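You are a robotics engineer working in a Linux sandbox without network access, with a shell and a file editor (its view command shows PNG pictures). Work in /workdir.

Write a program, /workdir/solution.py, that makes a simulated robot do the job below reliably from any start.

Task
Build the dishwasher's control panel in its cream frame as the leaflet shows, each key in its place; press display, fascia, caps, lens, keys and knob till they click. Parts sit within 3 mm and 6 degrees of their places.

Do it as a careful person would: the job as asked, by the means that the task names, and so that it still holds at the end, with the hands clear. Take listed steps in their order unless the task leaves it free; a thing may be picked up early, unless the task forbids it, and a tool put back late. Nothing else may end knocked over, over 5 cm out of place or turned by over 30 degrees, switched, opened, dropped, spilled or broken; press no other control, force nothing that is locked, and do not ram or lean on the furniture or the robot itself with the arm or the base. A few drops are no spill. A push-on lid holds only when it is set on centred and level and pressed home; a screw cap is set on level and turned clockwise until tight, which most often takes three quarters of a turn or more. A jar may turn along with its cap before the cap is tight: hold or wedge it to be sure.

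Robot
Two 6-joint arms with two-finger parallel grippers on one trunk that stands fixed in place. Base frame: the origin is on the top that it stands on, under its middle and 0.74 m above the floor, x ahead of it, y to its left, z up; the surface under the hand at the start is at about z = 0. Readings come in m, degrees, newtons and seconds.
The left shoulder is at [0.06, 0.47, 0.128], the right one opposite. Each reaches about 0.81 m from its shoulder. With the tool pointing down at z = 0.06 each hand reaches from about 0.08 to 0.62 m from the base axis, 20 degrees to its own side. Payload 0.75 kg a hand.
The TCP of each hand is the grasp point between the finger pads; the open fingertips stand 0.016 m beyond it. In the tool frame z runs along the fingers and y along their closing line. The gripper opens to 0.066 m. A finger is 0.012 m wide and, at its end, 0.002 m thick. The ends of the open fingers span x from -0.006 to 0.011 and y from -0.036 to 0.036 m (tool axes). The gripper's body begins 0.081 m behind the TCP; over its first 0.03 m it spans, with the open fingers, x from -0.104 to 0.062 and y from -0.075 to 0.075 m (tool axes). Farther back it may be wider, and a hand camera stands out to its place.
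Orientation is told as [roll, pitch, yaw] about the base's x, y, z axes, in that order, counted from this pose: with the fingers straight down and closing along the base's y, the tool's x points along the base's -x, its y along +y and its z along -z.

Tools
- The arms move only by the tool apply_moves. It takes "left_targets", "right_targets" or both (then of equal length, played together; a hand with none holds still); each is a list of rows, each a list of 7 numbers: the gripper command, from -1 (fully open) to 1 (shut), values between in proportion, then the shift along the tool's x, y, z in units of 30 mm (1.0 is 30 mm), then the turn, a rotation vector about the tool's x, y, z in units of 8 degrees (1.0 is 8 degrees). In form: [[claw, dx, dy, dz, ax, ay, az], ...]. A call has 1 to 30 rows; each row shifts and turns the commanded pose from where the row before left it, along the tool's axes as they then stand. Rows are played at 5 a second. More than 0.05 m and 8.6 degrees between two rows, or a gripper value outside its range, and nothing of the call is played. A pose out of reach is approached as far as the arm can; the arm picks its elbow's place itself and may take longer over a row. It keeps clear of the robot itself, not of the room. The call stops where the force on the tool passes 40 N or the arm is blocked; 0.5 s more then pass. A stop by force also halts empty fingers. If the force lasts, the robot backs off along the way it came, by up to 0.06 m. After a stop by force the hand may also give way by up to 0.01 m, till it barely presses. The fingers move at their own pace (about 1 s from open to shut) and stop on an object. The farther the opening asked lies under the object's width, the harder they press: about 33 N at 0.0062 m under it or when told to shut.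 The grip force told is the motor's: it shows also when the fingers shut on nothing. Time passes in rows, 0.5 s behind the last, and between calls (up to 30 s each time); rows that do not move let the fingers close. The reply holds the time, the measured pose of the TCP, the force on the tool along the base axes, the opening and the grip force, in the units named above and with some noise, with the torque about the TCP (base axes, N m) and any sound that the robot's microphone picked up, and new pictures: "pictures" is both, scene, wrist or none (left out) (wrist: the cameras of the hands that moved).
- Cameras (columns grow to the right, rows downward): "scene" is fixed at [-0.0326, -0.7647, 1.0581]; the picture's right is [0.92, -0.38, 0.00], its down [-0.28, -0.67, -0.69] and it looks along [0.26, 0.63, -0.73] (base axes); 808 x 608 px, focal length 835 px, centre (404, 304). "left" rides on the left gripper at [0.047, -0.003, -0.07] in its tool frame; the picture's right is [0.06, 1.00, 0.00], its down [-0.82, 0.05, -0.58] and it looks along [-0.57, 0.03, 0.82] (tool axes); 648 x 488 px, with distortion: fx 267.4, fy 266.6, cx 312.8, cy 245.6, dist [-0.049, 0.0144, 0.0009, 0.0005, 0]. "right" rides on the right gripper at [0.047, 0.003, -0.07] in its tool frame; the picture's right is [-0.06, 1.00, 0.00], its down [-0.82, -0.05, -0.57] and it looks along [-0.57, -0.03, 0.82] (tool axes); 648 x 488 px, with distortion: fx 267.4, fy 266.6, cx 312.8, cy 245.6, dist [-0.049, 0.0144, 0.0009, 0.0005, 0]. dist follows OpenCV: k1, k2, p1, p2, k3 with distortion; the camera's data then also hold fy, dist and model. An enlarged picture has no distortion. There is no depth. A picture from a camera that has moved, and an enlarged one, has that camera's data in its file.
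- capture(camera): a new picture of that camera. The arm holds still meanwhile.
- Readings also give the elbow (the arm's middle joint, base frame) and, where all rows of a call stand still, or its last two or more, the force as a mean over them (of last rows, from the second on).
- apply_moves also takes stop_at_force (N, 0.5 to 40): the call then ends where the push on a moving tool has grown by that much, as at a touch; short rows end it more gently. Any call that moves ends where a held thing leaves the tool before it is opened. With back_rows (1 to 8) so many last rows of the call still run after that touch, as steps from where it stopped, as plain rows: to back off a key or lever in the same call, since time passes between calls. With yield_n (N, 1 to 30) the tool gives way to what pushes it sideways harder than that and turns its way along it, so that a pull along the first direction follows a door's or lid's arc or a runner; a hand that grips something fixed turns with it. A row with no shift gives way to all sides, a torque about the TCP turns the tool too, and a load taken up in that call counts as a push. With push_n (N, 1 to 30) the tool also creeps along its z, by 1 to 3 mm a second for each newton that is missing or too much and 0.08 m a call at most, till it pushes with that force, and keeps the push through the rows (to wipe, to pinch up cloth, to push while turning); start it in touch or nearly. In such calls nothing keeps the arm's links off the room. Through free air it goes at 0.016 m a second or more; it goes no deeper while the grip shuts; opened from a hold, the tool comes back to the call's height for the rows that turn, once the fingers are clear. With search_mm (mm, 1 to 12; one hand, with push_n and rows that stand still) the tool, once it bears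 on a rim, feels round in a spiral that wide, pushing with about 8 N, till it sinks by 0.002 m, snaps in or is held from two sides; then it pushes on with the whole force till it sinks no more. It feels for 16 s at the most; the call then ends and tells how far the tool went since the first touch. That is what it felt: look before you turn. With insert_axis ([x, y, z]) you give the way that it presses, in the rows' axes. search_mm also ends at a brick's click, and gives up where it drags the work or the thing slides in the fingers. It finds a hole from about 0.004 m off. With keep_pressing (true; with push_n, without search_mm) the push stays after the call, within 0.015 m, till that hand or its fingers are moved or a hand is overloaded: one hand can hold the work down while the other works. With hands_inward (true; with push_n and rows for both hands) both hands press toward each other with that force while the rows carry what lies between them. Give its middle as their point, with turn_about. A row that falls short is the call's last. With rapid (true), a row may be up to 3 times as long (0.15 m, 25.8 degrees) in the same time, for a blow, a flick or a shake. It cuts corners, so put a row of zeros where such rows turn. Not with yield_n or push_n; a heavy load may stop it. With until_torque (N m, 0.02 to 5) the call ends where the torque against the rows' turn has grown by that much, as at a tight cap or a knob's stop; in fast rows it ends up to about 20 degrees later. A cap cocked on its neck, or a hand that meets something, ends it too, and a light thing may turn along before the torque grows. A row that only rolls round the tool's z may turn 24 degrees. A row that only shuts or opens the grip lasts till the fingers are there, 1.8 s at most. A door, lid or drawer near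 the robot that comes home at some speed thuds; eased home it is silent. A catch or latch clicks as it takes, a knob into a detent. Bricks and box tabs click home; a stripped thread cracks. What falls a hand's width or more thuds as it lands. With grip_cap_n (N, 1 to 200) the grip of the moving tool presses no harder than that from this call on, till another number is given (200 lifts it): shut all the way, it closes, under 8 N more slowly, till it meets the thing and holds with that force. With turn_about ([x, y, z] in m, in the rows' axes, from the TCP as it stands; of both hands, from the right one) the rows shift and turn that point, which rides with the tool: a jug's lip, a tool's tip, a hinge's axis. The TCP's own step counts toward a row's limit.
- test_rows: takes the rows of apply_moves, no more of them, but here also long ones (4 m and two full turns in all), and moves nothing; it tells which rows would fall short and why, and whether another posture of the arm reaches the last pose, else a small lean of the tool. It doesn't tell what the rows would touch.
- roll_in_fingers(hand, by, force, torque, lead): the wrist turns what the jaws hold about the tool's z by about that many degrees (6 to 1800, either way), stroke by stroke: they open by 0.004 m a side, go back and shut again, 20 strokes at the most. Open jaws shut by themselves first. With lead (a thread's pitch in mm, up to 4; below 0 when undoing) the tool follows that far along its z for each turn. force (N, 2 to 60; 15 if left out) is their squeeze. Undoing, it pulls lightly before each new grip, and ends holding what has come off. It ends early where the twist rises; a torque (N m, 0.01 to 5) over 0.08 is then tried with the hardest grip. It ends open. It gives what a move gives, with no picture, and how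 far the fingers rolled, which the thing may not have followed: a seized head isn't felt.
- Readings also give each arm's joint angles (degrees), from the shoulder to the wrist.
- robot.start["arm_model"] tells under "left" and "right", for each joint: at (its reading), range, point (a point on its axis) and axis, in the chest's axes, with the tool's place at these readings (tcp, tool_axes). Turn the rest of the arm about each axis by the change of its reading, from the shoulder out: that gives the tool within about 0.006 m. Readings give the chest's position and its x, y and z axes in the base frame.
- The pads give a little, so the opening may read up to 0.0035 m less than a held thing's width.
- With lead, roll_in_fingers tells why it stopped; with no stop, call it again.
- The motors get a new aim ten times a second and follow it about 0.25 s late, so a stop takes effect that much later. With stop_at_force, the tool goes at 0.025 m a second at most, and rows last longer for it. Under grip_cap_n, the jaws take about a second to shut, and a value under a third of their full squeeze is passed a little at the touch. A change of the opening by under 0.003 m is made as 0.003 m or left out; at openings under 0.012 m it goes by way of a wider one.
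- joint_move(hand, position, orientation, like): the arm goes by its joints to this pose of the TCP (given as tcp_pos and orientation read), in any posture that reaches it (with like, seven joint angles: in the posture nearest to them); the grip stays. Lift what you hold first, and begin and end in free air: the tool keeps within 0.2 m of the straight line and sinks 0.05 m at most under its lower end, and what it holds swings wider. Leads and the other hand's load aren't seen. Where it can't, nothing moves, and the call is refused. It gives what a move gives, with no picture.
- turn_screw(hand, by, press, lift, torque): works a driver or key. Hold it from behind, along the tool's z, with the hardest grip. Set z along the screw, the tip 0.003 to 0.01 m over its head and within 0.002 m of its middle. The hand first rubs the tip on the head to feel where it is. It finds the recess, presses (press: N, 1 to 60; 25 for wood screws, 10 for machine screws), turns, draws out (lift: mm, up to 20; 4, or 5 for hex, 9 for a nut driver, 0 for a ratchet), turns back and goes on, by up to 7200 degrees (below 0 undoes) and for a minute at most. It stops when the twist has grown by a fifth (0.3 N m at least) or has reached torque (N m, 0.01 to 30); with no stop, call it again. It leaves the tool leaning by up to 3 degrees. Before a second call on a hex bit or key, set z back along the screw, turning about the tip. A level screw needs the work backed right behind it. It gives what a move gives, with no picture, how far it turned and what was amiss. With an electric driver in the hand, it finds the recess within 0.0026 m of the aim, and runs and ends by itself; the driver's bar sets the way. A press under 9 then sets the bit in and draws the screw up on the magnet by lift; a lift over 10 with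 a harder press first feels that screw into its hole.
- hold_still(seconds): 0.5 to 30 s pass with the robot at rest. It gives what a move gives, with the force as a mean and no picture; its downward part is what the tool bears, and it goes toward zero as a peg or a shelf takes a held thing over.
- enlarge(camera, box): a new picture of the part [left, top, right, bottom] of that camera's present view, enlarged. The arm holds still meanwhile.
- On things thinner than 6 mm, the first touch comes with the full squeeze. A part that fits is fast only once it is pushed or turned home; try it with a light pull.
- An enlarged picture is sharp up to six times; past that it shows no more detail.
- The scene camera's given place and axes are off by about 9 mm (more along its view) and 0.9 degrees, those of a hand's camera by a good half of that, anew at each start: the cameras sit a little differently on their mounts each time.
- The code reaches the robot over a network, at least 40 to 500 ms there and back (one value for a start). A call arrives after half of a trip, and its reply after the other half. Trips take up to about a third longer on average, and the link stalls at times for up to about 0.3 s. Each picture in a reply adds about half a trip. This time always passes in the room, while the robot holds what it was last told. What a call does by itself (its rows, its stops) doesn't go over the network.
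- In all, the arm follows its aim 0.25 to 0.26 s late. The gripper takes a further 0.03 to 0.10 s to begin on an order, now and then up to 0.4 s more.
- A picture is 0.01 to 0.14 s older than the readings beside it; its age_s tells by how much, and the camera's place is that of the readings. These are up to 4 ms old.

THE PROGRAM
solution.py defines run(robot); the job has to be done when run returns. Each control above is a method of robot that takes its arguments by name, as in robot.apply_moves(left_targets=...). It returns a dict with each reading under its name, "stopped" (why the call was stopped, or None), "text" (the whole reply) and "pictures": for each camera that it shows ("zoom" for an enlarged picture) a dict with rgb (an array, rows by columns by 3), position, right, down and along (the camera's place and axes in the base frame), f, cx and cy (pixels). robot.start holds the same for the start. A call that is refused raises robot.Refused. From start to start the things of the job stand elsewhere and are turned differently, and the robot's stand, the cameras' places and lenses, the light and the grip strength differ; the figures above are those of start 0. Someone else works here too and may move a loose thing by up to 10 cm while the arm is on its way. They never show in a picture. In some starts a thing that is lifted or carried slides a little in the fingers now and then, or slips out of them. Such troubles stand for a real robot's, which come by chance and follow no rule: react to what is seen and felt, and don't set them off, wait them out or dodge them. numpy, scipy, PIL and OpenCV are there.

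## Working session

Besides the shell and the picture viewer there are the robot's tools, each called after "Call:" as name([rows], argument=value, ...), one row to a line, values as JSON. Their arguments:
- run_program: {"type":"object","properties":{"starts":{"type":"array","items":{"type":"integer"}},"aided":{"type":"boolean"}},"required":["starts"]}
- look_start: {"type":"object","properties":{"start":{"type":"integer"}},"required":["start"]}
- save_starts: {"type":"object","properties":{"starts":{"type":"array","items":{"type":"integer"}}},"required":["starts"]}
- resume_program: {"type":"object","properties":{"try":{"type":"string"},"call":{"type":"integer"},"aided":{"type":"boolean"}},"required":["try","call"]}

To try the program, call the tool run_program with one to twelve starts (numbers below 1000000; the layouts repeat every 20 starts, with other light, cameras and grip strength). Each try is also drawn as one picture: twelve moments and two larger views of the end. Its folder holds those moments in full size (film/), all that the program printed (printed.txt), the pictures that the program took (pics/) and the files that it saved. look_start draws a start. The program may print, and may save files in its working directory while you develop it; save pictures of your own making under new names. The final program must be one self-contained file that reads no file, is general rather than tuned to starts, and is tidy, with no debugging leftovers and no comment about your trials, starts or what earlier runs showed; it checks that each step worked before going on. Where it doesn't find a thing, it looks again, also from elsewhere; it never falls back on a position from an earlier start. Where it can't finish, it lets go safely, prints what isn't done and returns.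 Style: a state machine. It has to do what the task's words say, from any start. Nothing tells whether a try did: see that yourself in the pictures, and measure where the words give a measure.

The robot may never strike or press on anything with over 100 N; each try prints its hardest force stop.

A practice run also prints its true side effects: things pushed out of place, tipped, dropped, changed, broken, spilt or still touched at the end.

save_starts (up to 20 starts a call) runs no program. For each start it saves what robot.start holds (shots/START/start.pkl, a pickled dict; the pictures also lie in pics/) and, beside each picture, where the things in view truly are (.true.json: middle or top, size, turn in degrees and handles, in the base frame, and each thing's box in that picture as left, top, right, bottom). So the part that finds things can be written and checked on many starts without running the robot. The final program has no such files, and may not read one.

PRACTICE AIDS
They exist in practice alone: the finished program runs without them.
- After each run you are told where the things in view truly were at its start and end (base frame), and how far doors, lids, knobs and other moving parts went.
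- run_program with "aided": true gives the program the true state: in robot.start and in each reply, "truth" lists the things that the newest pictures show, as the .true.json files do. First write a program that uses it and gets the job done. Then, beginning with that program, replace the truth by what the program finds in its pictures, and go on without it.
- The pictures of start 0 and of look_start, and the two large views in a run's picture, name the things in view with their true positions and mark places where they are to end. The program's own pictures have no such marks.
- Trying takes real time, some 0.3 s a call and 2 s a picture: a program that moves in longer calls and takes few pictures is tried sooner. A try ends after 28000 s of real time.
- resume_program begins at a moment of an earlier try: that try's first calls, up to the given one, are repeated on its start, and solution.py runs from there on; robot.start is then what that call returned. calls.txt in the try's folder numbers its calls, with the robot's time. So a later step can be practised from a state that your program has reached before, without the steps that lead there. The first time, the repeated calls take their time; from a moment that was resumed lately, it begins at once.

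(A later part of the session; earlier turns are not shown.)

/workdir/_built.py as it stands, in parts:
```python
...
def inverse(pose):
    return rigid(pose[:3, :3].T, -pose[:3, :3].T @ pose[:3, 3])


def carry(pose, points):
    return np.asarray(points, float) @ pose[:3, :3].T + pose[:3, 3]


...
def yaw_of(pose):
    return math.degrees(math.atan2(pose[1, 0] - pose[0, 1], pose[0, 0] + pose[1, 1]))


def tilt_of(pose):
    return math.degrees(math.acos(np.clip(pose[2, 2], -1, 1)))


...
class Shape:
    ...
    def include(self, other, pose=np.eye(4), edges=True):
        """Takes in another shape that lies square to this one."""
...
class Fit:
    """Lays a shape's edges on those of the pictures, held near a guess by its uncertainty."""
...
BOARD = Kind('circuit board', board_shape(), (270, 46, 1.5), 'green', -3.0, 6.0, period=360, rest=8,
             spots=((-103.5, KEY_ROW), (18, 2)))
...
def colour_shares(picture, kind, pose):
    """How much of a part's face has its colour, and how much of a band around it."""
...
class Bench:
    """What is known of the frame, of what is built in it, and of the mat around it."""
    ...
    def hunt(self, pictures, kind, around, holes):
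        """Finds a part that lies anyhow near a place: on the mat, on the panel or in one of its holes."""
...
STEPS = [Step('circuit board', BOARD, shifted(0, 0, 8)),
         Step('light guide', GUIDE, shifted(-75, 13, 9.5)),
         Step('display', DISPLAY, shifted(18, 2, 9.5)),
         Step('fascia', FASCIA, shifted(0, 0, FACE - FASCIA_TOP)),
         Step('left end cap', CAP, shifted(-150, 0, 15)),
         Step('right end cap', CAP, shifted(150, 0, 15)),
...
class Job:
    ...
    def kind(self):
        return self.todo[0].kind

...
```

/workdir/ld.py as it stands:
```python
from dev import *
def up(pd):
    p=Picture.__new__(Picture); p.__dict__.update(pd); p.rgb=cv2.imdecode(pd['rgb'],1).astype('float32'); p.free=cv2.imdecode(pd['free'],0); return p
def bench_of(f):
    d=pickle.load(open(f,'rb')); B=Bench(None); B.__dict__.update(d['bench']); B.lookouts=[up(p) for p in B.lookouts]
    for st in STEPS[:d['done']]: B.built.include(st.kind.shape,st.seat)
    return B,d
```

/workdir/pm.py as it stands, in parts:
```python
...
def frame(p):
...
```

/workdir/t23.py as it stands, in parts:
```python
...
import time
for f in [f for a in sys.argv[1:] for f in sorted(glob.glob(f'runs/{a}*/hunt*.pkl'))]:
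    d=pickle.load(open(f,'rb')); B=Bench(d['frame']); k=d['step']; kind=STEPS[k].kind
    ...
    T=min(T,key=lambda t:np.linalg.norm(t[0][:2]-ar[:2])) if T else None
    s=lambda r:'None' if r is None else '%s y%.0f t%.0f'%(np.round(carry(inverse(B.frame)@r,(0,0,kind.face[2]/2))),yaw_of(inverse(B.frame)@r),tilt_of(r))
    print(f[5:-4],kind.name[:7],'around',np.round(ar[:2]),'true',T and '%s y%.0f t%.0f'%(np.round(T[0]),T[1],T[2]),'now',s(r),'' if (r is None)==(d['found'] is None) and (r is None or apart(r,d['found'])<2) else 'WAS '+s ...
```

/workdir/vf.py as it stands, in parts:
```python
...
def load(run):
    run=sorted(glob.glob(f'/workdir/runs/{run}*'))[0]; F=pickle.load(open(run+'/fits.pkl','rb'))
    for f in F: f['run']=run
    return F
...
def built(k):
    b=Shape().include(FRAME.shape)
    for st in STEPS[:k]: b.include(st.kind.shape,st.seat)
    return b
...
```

```bash
cd /workdir && f(){ awk -v p="$2" '$0~p{q=1} q' runs/$1/log.txt | grep -v -e ' play ' -e 'fit ' -e colour -e EST | uniq -f2 | cut -c1-135 | head -${3:-80}; }; f 025_start46 "FIND left end" 90; echo; f 025_start47 "DROP.*XX|FIND lens" 36
```

```text
[216 401s] FIND left end cap left
[216 401s] APPROACH left end cap left
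[219 411s]    LOST [-395.  130.    9.] yaw 0 tilt 0
[219 411s] GRASP left end cap left
[221 415s]    MAT seen -0.6 felt 0.9 [-5.6  0.2 13. ]
[223 419s] BRING left end cap left
[225 423s]    TRUE -3.0 64.0 foot 29.0 top 46.0 yaw -0.0 tilt 1
[226 423s]    DROP at row 3 of 8
[228 427s] PRINT left end cap: dropped on purpose
[228 427s] RECOVER left end cap left
[230 430s] CHECK left end cap left
[232 432s]    TRUE -4.0 45.0 foot -18.0 top 30.0 yaw -0.0 tilt 35
[233 432s] PRINT left end cap: it does not seem to sit in its place
[233 432s] LOOK_NEAR left end cap left
[235 434s]    LOST [-154.   45.   21.] yaw 0 tilt 35
[239 439s]    HUNT (array([-150.56,   -0.52,   20.93]), 'yaw -1 tilt 10') 2s
[239 439s] APPROACH left end cap left
[241 447s] GRASP left end cap left
[243 451s]    MISS 11 [ 5.75 -3.68  9.1 ]
[244 452s]    MISS 11 [ 5.91 -3.37  8.29]
[244 452s] PRINT left end cap: something is in the way of the fingers
[244 452s] RECOVER left end cap left
[244 452s] LOOK_NEAR left end cap left
[245 454s]    MISS 22 [-11.04   4.83 -17.87]
[248 457s]    LOST [-156.   45.   21.] yaw 1 tilt 34
[252 461s]    HUNT (array([-150.29,   -0.64,    6.36]), 'yaw 6 tilt 27') 10s
[252 461s] APPROACH left end cap left
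[252 461s] PRINT left end cap: the fingers cannot get at the part
[252 461s] LOOK_NEAR left end cap left
[258 481s]    HUNT (array([-149.59,   -0.89,   10.97]), 'yaw -0 tilt 22') 10s
[258 481s] APPROACH left end cap left
[258 481s] PRINT left end cap: the fingers cannot get at the part
[258 481s] LOOK_NEAR left end cap left
[264 501s]    HUNT None 10s
[264 501s] PRESS left end cap left
[271 522s] PRINT left end cap: the fingers do not feel it in its place
[271 522s] LOOK_NEAR left end cap left
[278 535s]    HUNT None 10s
[278 535s] FIND left end cap left
[278 535s] APPROACH left end cap left
[281 560s]    LOST [395. 130.   9.] yaw 0 tilt 0
[281 560s] GRASP left end cap right
[284 566s]    MAT seen 1.5 felt 2.2 [1.6 0.3 1.5]
[286 570s] SET_DOWN left end cap right
[291 582s] APPROACH left end cap right
[295 591s]    LOST [15. 94.  9.] yaw 0 tilt 0
[295 591s] GRASP left end cap left
[298 597s]    MAT seen -0.3 felt 0.6 [ 0.   0.2 12.5]
[303 605s] BRING left end cap left
[305 608s]    TRUE -6.0 46.0 foot -18.0 top 29.0 yaw 1.0 tilt 34
[307 612s] ALIGN left end cap left
[308 612s]    TRUE -6.0 46.0 foot -18.0 top 29.0 yaw 1.0 tilt 34
[311 614s]    TRUE 0.0 0.0 foot 13.0 top 30.0 yaw -0.0 tilt 1
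[314 618s] INSERT left end cap left
[318 624s] CHECK left end cap left
[320 625s]    TRUE 0.0 0.0 foot 1.0 top 18.0 yaw -0.0 tilt 0
[321 625s] PRESS left end cap left
[325 632s]    FELT 1.5
[327 635s]    SAYS heard: snap
[328 638s] ADVANCE left end cap left
[328 638s] FIND right end cap left
[328 638s] APPROACH right end cap left
[328 638s] PRINT right end cap: the fingers cannot get at the part
[328 638s] LOOK_NEAR right end cap left
[331 651s]    LOST [-156.   60.   13.] yaw 1 tilt 11
[335 656s]    HUNT (array([-155.89,   60.04,   13.12]), 'yaw 1 tilt 10') 3s
[335 656s] APPROACH right end cap left
[337 664s] GRASP right end cap left
[342 672s] BRING right end cap left
[344 676s]    TRUE -18.0 64.0 foot 33.0 top 50.0 yaw -0.0 tilt 0
[345 676s]    DROP at row 5 of 8
[347 682s] PRINT right end cap: dropped on purpose
[347 682s] RECOVER right end cap left
[348 683s] CHECK right end cap left
[350 684s]    TRUE 80.0 2.0 foot -15.0 top 5.0 yaw 2.0 tilt 90
[351 684s] PRINT right end cap: it does not seem to sit in its place
[351 684s] LOOK_NEAR right end cap left
[353 687s]    LOST [230.   2.  10.] yaw 2 tilt 90
[357 692s]    HUNT (array([215.21,   0.9 ,  15.13]), 'yaw -3 tilt 2') 3s
[357 692s] APPROACH right end cap left
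[360 704s] PRINT right end cap: the part is not where it was seen
[360 704s] LOOK_NEAR right end cap right
[367 712s]    HUNT (array([148.69,   1.58,   7.38]), 'yaw -0 tilt 28') 8s
[367 712s] APPROACH right end cap right
[367 712s] PRINT right end cap: the fingers cannot get at the part
[367 712s] LOOK_NEAR right end cap right
[373 732s]    HUNT (array([150.13,  -0.07,  13.1 ]), 'yaw -0 tilt 21') 13s
[373 732s] APPROACH right end cap right
[375 750s] PRINT right end cap: the part is not where it was seen
[375 750s] LOOK_NEAR right end cap right

[349 553s] FIND lens right
[349 553s] APPROACH lens right
[353 568s]    LOST [-299.  202.    5.] yaw 0 tilt 0
[353 568s] GRASP lens left
[355 572s]    MAT seen 2.1 felt 2.5 [ 1.8 -0.2  7.5]
[358 576s] BRING lens left
[360 580s]    TRUE -2.0 62.0 foot 17.0 top 28.0 yaw -0.0 tilt 1
[361 580s]    DROP at row 4 of 8
[363 584s] PRINT lens: dropped on purpose
[363 584s] RECOVER lens left
[365 587s] CHECK lens left
[367 588s]    TRUE -1.0 50.0 foot -25.0 top -16.0 yaw 8.0 tilt 180
[368 588s] PRESS lens left
[372 594s]    FELT 1.0
[380 607s] PRINT lens: it did not click
[380 607s] LOOK_NEAR lens left
[383 610s]    LOST [17. 53.  5.] yaw 8 tilt 180
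[387 615s]    HUNT None 17s
[387 615s] PRESS lens left
[395 644s] PRINT lens: the fingers do not feel it in its place
[395 644s] LOOK_NEAR lens left
[402 652s]    HUNT None 20s
[402 652s] FIND lens left
[402 652s] APPROACH lens left
[402 652s] PRINT lens: the fingers cannot get at the part
[402 652s] LOOK_NEAR lens left
[408 690s]    HUNT (array([16.19, 52.73,  2.73]), 'yaw 8 tilt 1') 4s
[408 690s] APPROACH lens left
[408 690s] PRINT lens: the fingers cannot get at the part
[408 690s] LOOK_NEAR lens left
[414 704s]    HUNT (array([16.21, 52.89,  2.2 ]), 'yaw 8 tilt 1') 4s
[414 704s] APPROACH lens left
[414 704s] PRINT lens: the fingers cannot get at the part
[414 704s] LOOK_NEAR lens left
[420 719s]    HUNT (array([16.36, 52.8 ,  2.45]), 'yaw 8 tilt 1') 4s
[420 719s] APPROACH lens left
```

```bash
cd /workdir && cat > t33.py <<'EOF'
# replays hunts, lists the convincing fits and the fit from the truth
from ld import *
import _built as S, time
fs=[f for a in sys.argv[2:] for f in sorted(glob.glob(f'runs/{a}*/hunt*.pkl' if '/' not in a else f'runs/{a}.pkl'))]
part=int(sys.argv[1])
for f in (fs if part<0 else fs[part::2]):
    d=pickle.load(open(f,'rb')); B=Bench(d['frame']); k=d['step']; kind=STEPS[k].kind
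    for st in STEPS[:k]: B.built.include(st.kind.shape,st.seat)
    holes=[B.frame@s.seat for s in STEPS[k:] if s.kind.face==kind.face]
    L=[]; fi=S.Fit.__init__
    def spy(s,pics,*a,**kw): fi(s,pics,*a,**kw); s.pics=pics; L.append(s)
    S.Fit.__init__=spy; t0=time.time(); r=B.hunt([up(p) for p in d['pics']],kind,d['around'],holes); S.Fit.__init__=fi
    ar=carry(inverse(B.frame),d['around'][:3,3])
    T=[(carry(inverse(d['tf']),1000*np.array(t['centre'])),t['yaw']-yaw_of(d['tf']),t['tilt']) for t in d['truth'] or []]
    T=min(T,key=lambda t:np.linalg.norm(t[0][:2]-ar[:2])) if T else None
    c=lambda r:carry(inverse(B.frame)@r,(0,0,kind.face[2]/2))
    s='None'
    if r is not None:
        q=[q for q in L if q.pose is r][0]; s='%s y%.0f t%.0f n%d s%.2f m%.2f c%.2f/%.2f'%(np.round(c(r)),yaw_of(inverse(B.frame)@r),tilt_of(r),q.count,q.share,q.merit,*colour_shares(q.pics[0],kind,r))
    there=T is not None and np.abs(T[0][:2]-ar[:2]).max()<62
    v='miss ' if r is None and there else 'none ' if r is None else 'ok   ' if T is not None and np.hypot(*(c(r)-T[0])[:2])<(12 if kind is BOARD else 5) else 'FALSE'
    print(v,f[5:-4].replace('start','').replace('hunt',''),kind.name[:7],'true',T and '%s y%.0f t%.0f'%(np.round(T[0]),T[1],T[2]),'now',s,'%.0fs'%(time.time()-t0),flush=True)
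EOF
(python3 t33.py 0 025 > o1.txt 2>&1 &) ; sleep 3; python3 t33.py 1 025 > o2.txt 2>&1; sleep 20; cat o1.txt o2.txt | sort -k1,1 -k2,2
```

```text
FALSE 025_44/0345 end cap true [154.  55.  15.] y-0 t17 now [150.  -1.  12.] y0 t23 n119 s0.92 m0.90 c0.58/0.83 12s
FALSE 025_44/0354 end cap true [154.  55.  15.] y-0 t17 now [149.  -1.   8.] y0 t14 n206 s0.87 m0.83 c0.53/0.85 3s
FALSE 025_44/0360 end cap true [154.  55.  15.] y-0 t17 now [148.  -1.   8.] y-0 t33 n246 s0.90 m0.88 c0.53/0.87 11s
FALSE 025_46/0239 end cap true [-154.   45.   21.] y-0 t35 now [-151.   -1.   21.] y-1 t10 n145 s0.75 m0.70 c0.70/0.74 3s
FALSE 025_46/0258 end cap true [-156.   45.   21.] y1 t34 now [-150.   -1.   11.] y-0 t23 n161 s0.83 m0.78 c0.61/0.61 11s
FALSE 025_46/0278 end cap true [-156.   45.   21.] y1 t34 now [-151.    2.    9.] y0 t3 n165 s0.96 m0.93 c0.55/0.56 10s
FALSE 025_46/0357 end cap true [230.   2.  10.] y2 t90 now [215.   1.  15.] y-4 t2 n354 s0.80 m0.75 c0.88/0.33 3s
FALSE 025_46/0367 end cap true [230.   2.  10.] y2 t90 now [149.   3.   8.] y-0 t27 n233 s0.87 m0.82 c0.93/0.81 9s
FALSE 025_46/0373 end cap true [230.   2.  10.] y2 t90 now [153.   0.  15.] y-0 t19 n130 s0.95 m0.93 c0.89/0.78 12s
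FALSE 025_46/0382 end cap true [230.   2.  10.] y2 t90 now [154.   0.  16.] y-0 t3 n154 s0.82 m0.74 c0.94/0.75 3s
FALSE 025_46/0388 end cap true [230.   2.  10.] y2 t90 now [150.  -1.  13.] y0 t11 n200 s0.87 m0.85 c0.89/0.82 3s
FALSE 025_46/0402 end cap true [230.   2.  10.] y2 t90 now [151.  -0.  11.] y0 t19 n141 s0.83 m0.78 c0.91/0.80 11s
miss  025_45/0352 lens true [12. 57.  5.] y1 t0 now None 19s
miss  025_45/0439 power k true [ 8. 65.  7.] y-2 t0 now None 8s
miss  025_45/0492 option  true [86. 64.  7.] y-1 t0 now None 8s
miss  025_45/0623 option  true [-38.  67.   7.] y-1 t0 now None 8s
miss  025_45/0746 dial ri true [115.  48.  18.] y-1 t45 now None 2s
miss  025_45/0827 knob true [114.  47.   9.] y-1 t0 now None 2s
miss  025_45/0840 knob true [114.  47.   9.] y-1 t0 now None 2s
miss  025_45/0849 knob true [114.  47.   9.] y-1 t0 now None 2s
miss  025_46/0252 end cap true [-156.   45.   21.] y1 t34 now None 10s
miss  025_46/0264 end cap true [-156.   45.   21.] y1 t34 now None 10s
miss  025_47/0387 lens true [17. 53.  5.] y8 t180 now None 19s
miss  025_47/0402 lens true [17. 53.  5.] y8 t180 now None 21s
none  025_44/0241 fascia true [221. 130.  10.] y-0 t0 now None 17s
ok    025_44/0191 display true [16. 58.  6.] y3 t0 now [16. 58.  7.] y3 t1 n455 s0.97 m0.94 c1.00/0.00 4s
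ok    025_44/0290 end cap true [-194.   75.    9.] y-2 t0 now [-193.   76.    9.] y-2 t1 n272 s0.96 m0.93 c1.00/0.00 3s
ok    025_44/0366 end cap true [154.  55.  15.] y-0 t17 now [154.  57.  14.] y1 t20 n274 s0.91 m0.85 c0.99/0.17 12s
ok    025_44/0436 lens true [17. 63.  5.] y-1 t180 now [17. 63.  3.] y-0 t0 n311 s0.91 m0.89 c1.00/0.00 4s
ok    025_44/0479 lens true [18.  2. 30.] y-0 t180 now [18.  3. 28.] y1 t8 n206 s0.85 m0.82 c0.44/0.00 19s
ok    025_44/0523 lens true [18.  3. 30.] y-0 t180 now [18.  3. 28.] y-0 t5 n191 s0.90 m0.85 c0.46/0.00 4s
ok    025_44/0541 lens true [17. 79.  5.] y2 t0 now [20. 75.  3.] y2 t1 n478 s0.97 m0.96 c1.00/0.00 3s
ok    025_45/0132 display true [-63.  56.   6.] y-1 t0 now [-64.  56.   6.] y-1 t2 n407 s0.93 m0.85 c0.91/0.00 3s
ok    025_45/0183 fascia true [ 2. 67. 12.] y-0 t4 now [ 2. 66.  9.] y-0 t5 n2091 s0.88 m0.83 c0.91/0.07 7s
ok    025_45/0239 end cap true [-152.   62.    9.] y-1 t2 now [-151.   63.   10.] y-1 t3 n276 s0.92 m0.91 c1.00/0.14 2s
ok    025_45/0290 end cap true [395. 129.   9.] y2 t0 now [394. 128.  10.] y2 t2 n272 s0.97 m0.95 c1.00/0.00 2s
ok    025_45/0358 lens true [12. 57.  5.] y1 t0 now [13. 57.  4.] y1 t1 n486 s0.94 m0.91 c1.00/0.00 4s
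ok    025_45/0364 lens true [12. 57.  5.] y1 t0 now [13. 57.  4.] y1 t0 n478 s0.88 m0.87 c1.00/0.00 4s
ok    025_45/0370 lens true [12. 57.  5.] y1 t0 now [13. 56.  6.] y1 t2 n449 s0.77 m0.74 c1.00/0.00 4s
ok    025_45/0564 option  true [-1. 66.  7.] y-1 t0 now [-1. 66.  7.] y-1 t1 n96 s0.94 m0.91 c1.00/0.00 2s
ok    025_45/0686 start k true [89. 55.  7.] y-45 t0 now [89. 55.  7.] y-45 t3 n94 s0.96 m0.94 c1.00/0.00 3s
ok    025_45/0759 dial ri true [112.  54.   3.] y8 t0 now [112.  53.   5.] y-0 t0 n476 s0.77 m0.74 c1.00/0.20 1s
ok    025_45/0855 knob true [114.  47.   9.] y-1 t0 now [114.  47.   8.] y3 t0 n359 s0.79 m0.74 c0.98/0.29 1s
ok    025_46/0132 display true [-121.   56.    6.] y-1 t0 now [-121.   57.    7.] y-1 t2 n381 s0.94 m0.87 c0.79/0.00 4s
ok    025_46/0186 fascia true [18. 43. 21.] y-1 t30 now [18. 42. 19.] y-1 t30 n1963 s0.87 m0.81 c0.92/0.37 28s
ok    025_46/0335 end cap true [-156.   60.   13.] y1 t11 now [-156.   60.   13.] y1 t10 n270 s0.97 m0.93 c1.00/0.17 2s
ok    025_47/0145 display true [13. 58.  6.] y5 t0 now [14. 59.  6.] y5 t1 n443 s0.96 m0.91 c1.00/0.00 3s
ok    025_47/0194 fascia true [186. 117.  10.] y-0 t0 now [186. 117.   9.] y-0 t0 n1363 s0.85 m0.78 c0.88/0.00 4s
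ok    025_47/0260 end cap true [-155.   62.   13.] y3 t11 now [-155.   61.   14.] y3 t10 n271 s1.00 m0.98 c1.00/0.12 2s
ok    025_47/0313 end cap true [338. 115.   9.] y-2 t0 now [338. 115.   8.] y-2 t2 n324 s0.83 m0.78 c1.00/0.00 2s
ok    025_47/0408 lens true [17. 53.  5.] y8 t180 now [16. 53.  3.] y8 t1 n460 s0.85 m0.83 c1.00/0.00 4s
ok    025_47/0414 lens true [17. 53.  5.] y8 t180 now [16. 53.  2.] y8 t1 n457 s0.91 m0.90 c1.00/0.00 5s
ok    025_47/0420 lens true [17. 53.  5.] y8 t180 now [16. 53.  2.] y8 t1 n457 s0.92 m0.88 c1.00/0.00 4s
ok    025_47/0426 lens true [17. 53.  5.] y8 t180 now [16. 53.  3.] y8 t0 n464 s0.86 m0.83 c1.00/0.00 5s
ok    025_47/0432 lens true [17. 53.  5.] y8 t180 now [17. 53.  3.] y8 t0 n459 s0.89 m0.87 c1.00/0.00 4s
```

```bash
cd /workdir && ls && wc -l src/*.py && cat src/a_head.py src/h_bench.py
```

```text
_built.py
an2.py
ba0.py
ba1.py
bak
cal1.py
dbg.py
dev.py
e1.py
e2.py
e3.py
e4.py
e5.py
ex1.py
ex2.py
ex3.py
ex4.py
ex5.py
ex6.py
ex7.py
exlib.py
fin1.py
fin2.py
kin.py
kitposes.pkl
ld.py
lg.sh
log.txt
m4.py
mk.py
mock.py
mockx.py
mont.py
o1.txt
o2.txt
or1.py
params.json
pics
plot.py
pm.py
reinit.py
runs
sh.py
shots
sm.py
solution.py
src
st.py
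st2.py
st3.py
st4.py
start0
sub.py
t1.py
t10.py
t11.py
t12.py
t13.py
t14.py
t15.py
t16.py
t17.py
t18.py
t19.py
t2.py
t20.py
t21.py
t22.py
t23.py
t24.py
t25.py
t26.py
t27.py
t28.py
t29.py
t3.py
t30.py
t31.py
t32.py
t33.py
t4.py
t5.py
t6.py
t7.py
t8.py
t9.py
t_guide.py
tab.py
v
vf.py
   97 src/a_head.py
  298 src/b_vision.py
  194 src/c_models.py
   44 src/d_chain.py
  271 src/e_arm.py
   78 src/f_calibration.py
  101 src/g_finding.py
  127 src/h_bench.py
  524 src/i_job.py
 1734 total
"""Builds the dishwasher's control panel in its frame, in the leaflet's order."""
import copy
import itertools
import math
import re
from dataclasses import dataclass

import cv2
import numpy as np
from scipy.optimize import least_squares
from scipy.spatial import cKDTree
from scipy.spatial.transform import Rotation

# ---------------------------------------------------------------- geometry
# Lengths are in millimetres, poses are 4 x 4 matrices.


def rigid(rotation=None, shift=(0, 0, 0)):
    pose = np.eye(4)
    if rotation is not None:
        pose[:3, :3] = rotation
    pose[:3, 3] = shift
    return pose


def shifted(x=0.0, y=0.0, z=0.0):
    return rigid(None, (x, y, z))


def turned(axis, degrees):
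    return rigid(Rotation.from_euler(axis, degrees, degrees=True).as_matrix())


def planar(x, y, z, yaw):
    return shifted(x, y, z) @ turned('z', yaw)


def inverse(pose):
    return rigid(pose[:3, :3].T, -pose[:3, :3].T @ pose[:3, 3])


def carry(pose, points):
    return np.asarray(points, float) @ pose[:3, :3].T + pose[:3, 3]


def pose_of(twist):
    """The pose for a shift (mm) and a rotation vector (degrees)."""
    return rigid(Rotation.from_rotvec(twist[3:], degrees=True).as_matrix(), twist[:3])


def twist_of(pose):
    return np.r_[pose[:3, 3], Rotation.from_matrix(pose[:3, :3]).as_rotvec(degrees=True)]


def ticks(span, step):
    return np.arange(-(span // step), span // step + 1) * step


def grid_of(spans, step):
    """All poses whose first twist values lie within the spans, a step apart; the middle one is nil."""
    axes = [ticks(span, size) for span, size in zip(spans, np.broadcast_to(step, len(spans)))]
    twists = np.stack(np.meshgrid(*axes, *[0] * (6 - len(spans)), indexing='ij'), -1).reshape(-1, 6)
    poses = np.tile(np.eye(4), (len(twists), 1, 1))
    poses[:, :3, :3] = Rotation.from_rotvec(twists[:, 3:], degrees=True).as_matrix()
    poses[:, :3, 3] = twists[:, :3]
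    return poses


def yaw_of(pose):
    return math.degrees(math.atan2(pose[1, 0] - pose[0, 1], pose[0, 0] + pose[1, 1]))


def tilt_of(pose):
    return math.degrees(math.acos(np.clip(pose[2, 2], -1, 1)))


def at_height(pose, height):
    return shifted(z=height - pose[2, 3]) @ pose


def levelled(pose):
    return planar(*pose[:3, 3], yaw_of(pose))


def apart(first, second):
    """How far two poses are from each other, seen from above."""
    return float(np.linalg.norm((first - second)[:2, 3]))


def wrap(angle, period=360.0):
    return (angle + period / 2) % period - period / 2


def unit(vectors):
    vectors = np.asarray(vectors, float)
    return vectors / np.maximum(np.linalg.norm(vectors, axis=-1, keepdims=True), 1e-12)



# ---------------------------------------------------------------- the work place

FRAME_DOUBT = np.diag(np.square([2, 2, 1.5, 0.5, 0.5, 0.5]))


class Bench:
    """What is known of the frame, of what is built in it, and of the mat around it."""

    def __init__(self, site):
        self.site = site            # where the frame was first seen, with y away from the robot
        self.frame = site           # its pose, as last seen by the working arm
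        self.doubt = FRAME_DOUBT
        self.built = Shape().include(FRAME.shape)
        self.lookouts = []          # pictures of the mat, the newest last
        self.ruled_out = []         # places where the wanted part turned out not to be

    def side_of(self, arm):
        """-1 or 1: at which end of the frame an arm stands."""
        return np.sign(carry(inverse(self.site), arm.shoulder)[0])

    # ---- the panel

    def see_frame(self, picture, blockers=()):
        """Sees anew where the frame is; tells whether the picture shows that."""
        doubt = self.doubt + np.diag(np.square([0.5, 0.5, 0.5, 0.15, 0.15, 0.15]))
        fit = Fit([picture], self.built, self.frame, doubt, picture.reaches(2.5), blockers)
        if fit.share < 0.65 and fit.count > 100:
            groups = [self.frame @ turned('z', yaw) @ grid_of((24, 24), 1) for yaw in ticks(5, 0.5)]
            fit = best_fit(picture, self.built, groups, FRAME_DOUBT, blockers)
        seen = fit.share > 0.65 and fit.count > 100
        if seen:
            self.frame, self.doubt = fit.pose, fit.covariance
        return seen

    def in_frame(self, points):
        return (np.abs(carry(inverse(self.frame), points)[..., :2]) < (178, 36)).all(-1)

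    def has_room(self, points):
        """To which points things can come down without meeting the panel or the mat."""
        points = carry(inverse(self.frame), points)
        return (points[:, 2] > -1) & ~self.built.hides(points, np.array([0, 0, 1e5]), 0.7)

    def top_along(self, kind, start, goal):
        """The height of the highest thing that a part may meet between two places."""
        tops = np.vstack([self.built.rows[:, :3]] + [(x, y, top) for x, y, _, _, top in self.built.drums])
        tops = carry(self.frame, tops)
        height = MAT_HEIGHT + 20
        for share in np.linspace(0, 1, 40):
            local = carry(inverse(rigid(goal[:3, :3], (start + share * (goal - start))[:3, 3])), tops)
            near = (np.abs(local[:, :2]) < np.array(kind.face[:2]) / 2 + (20, 25)).all(1)
            height = tops[near, 2].max(initial=height)
        return height

    # ---- the mat

    def spot(self, kind, seat):
        """Where the lookouts show a part of a kind, of several the nearest to a seat; None if nowhere."""
        seen = [(merit - apart(pose, seat) / 3000, pose)
                for picture in self.lookouts for merit, pose in sightings(picture, kind, self.in_frame)
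                if merit > 0.55 and all(apart(pose, place) > 14 for place in self.ruled_out)]
        return max(seen, key=lambda pair: pair[0])[1] if seen else None

    def forget(self, kind, pose):
        """Paints a part that has been taken away out of the lookouts."""
        corners = kind.corners(pose, 5)
        corners = np.vstack([corners, corners + (0, 0, 40 * (kind is BOARD))])
        for picture in self.lookouts:
            ahead = carry(inverse(picture.pose), corners)
            if ahead[:, 2].min() > 20:
                outline = cv2.convexHull(picture.project(ahead).astype(np.int32))
                cv2.fillConvexPoly(picture.rgb, outline, mat_colour(picture).tolist())

    def free_places(self, kind, wanted):
        """Places where the mat is bare enough for a part and the fingers, the nearest to a wanted one first."""
        places = wanted @ grid_of((240, 120), 15)
        patch = flat_grid(kind.face[0] / 2 + 10, kind.face[1] / 2 + 18, 4).reshape(-1, 3)
        points = np.array([carry(place, patch) for place in places])
        bare = np.zeros(points.shape[:2], bool)
        for picture in self.lookouts:
            classes, shown = colours_at(picture, points)
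            bare[shown] = classes['blue'][shown]
        return sorted(places[bare.mean(1) > 0.98], key=lambda place: apart(place, wanted))

    # ---- a part that has gone astray

    def may_lie(self, pictures, kind, middles, holes):
        """At which points the middle of a part can be."""
        feet = middles - (0, 0, kind.face[2] / 2 - 4)
        in_hole = cKDTree(np.array(holes)[:, :2, 3]).query(feet[:, :2])[0] < 10
        possible = self.has_room(feet) | in_hole
        if max(kind.face) < 40:     # a small part rests on what is right under it, and shows by its colour
            possible &= ~self.has_room(feet - (0, 0, 12)) | in_hole
            for picture in pictures:
                tops = np.resize(feet + (0, 0, kind.face[2] - 4), (len(feet) // 100 + 1, 100, 3))
                classes, shown = colours_at(picture, tops)
                possible &= (classes[kind.colour] | ~shown).ravel()[:len(feet)]
        return possible

    def hunt(self, pictures, kind, around, holes):
        """Finds a part that lies anyhow near a place: on the mat, on the panel or in one of its holes."""
        pictures = [picture.duplicate() for picture in pictures]
        for picture in pictures:
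            for pixel in Trace(picture, self.built, self.frame, 1).pixels:
                cv2.circle(picture.free, np.round(pixel).astype(int).tolist(), round(picture.focal / 250), 0, -1)
        length, _, height = kind.face
        step = min(12, 340 / length)
        yaws = ticks(min(89, 15 * step), step) if kind.period else [0]
        rise = (self.top_along(kind, around, around) - MAT_HEIGHT) / 2
        middles = shifted(*around[:2, 3], MAT_HEIGHT + rise + height / 2) @ grid_of((60, 60, rise + 2), (2, 2, 4))
        allowed = self.may_lie(pictures, kind, middles[:, :3, 3], holes)

        def convincing(fit):
            inside, outside = colour_shares(pictures[0], kind, fit.pose)
            return (fit.share > 0.75 and fit.count > 40 and inside > 0.3 and (outside < 0.25 or max(kind.face) > 30)
                    and self.may_lie(pictures, kind, carry(fit.pose, [(0, 0, height / 2)]), holes)[0])

        for tilts in [np.eye(4)], [turned(axis, angle) for axis in 'xy' for angle in (-24, 24)]:
            groups = (middles @ (turned('z', yaw_of(around) + yaw) @ tilt @ shifted(z=-height / 2))
                      for yaw in yaws for tilt in tilts)
            fits = [Fit(pictures, kind.shape, start, (3, 3, 4, 10, 10, 5), pictures[0].reaches(2))
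                    for start in likely_poses(pictures, kind.shape, groups, 0.005, allowed)[:10]]
            fits = list(filter(convincing, fits))
            if fits:
                return max(fits, key=lambda fit: fit.merit * min(fit.count / 60, 1)).pose
        return None
```

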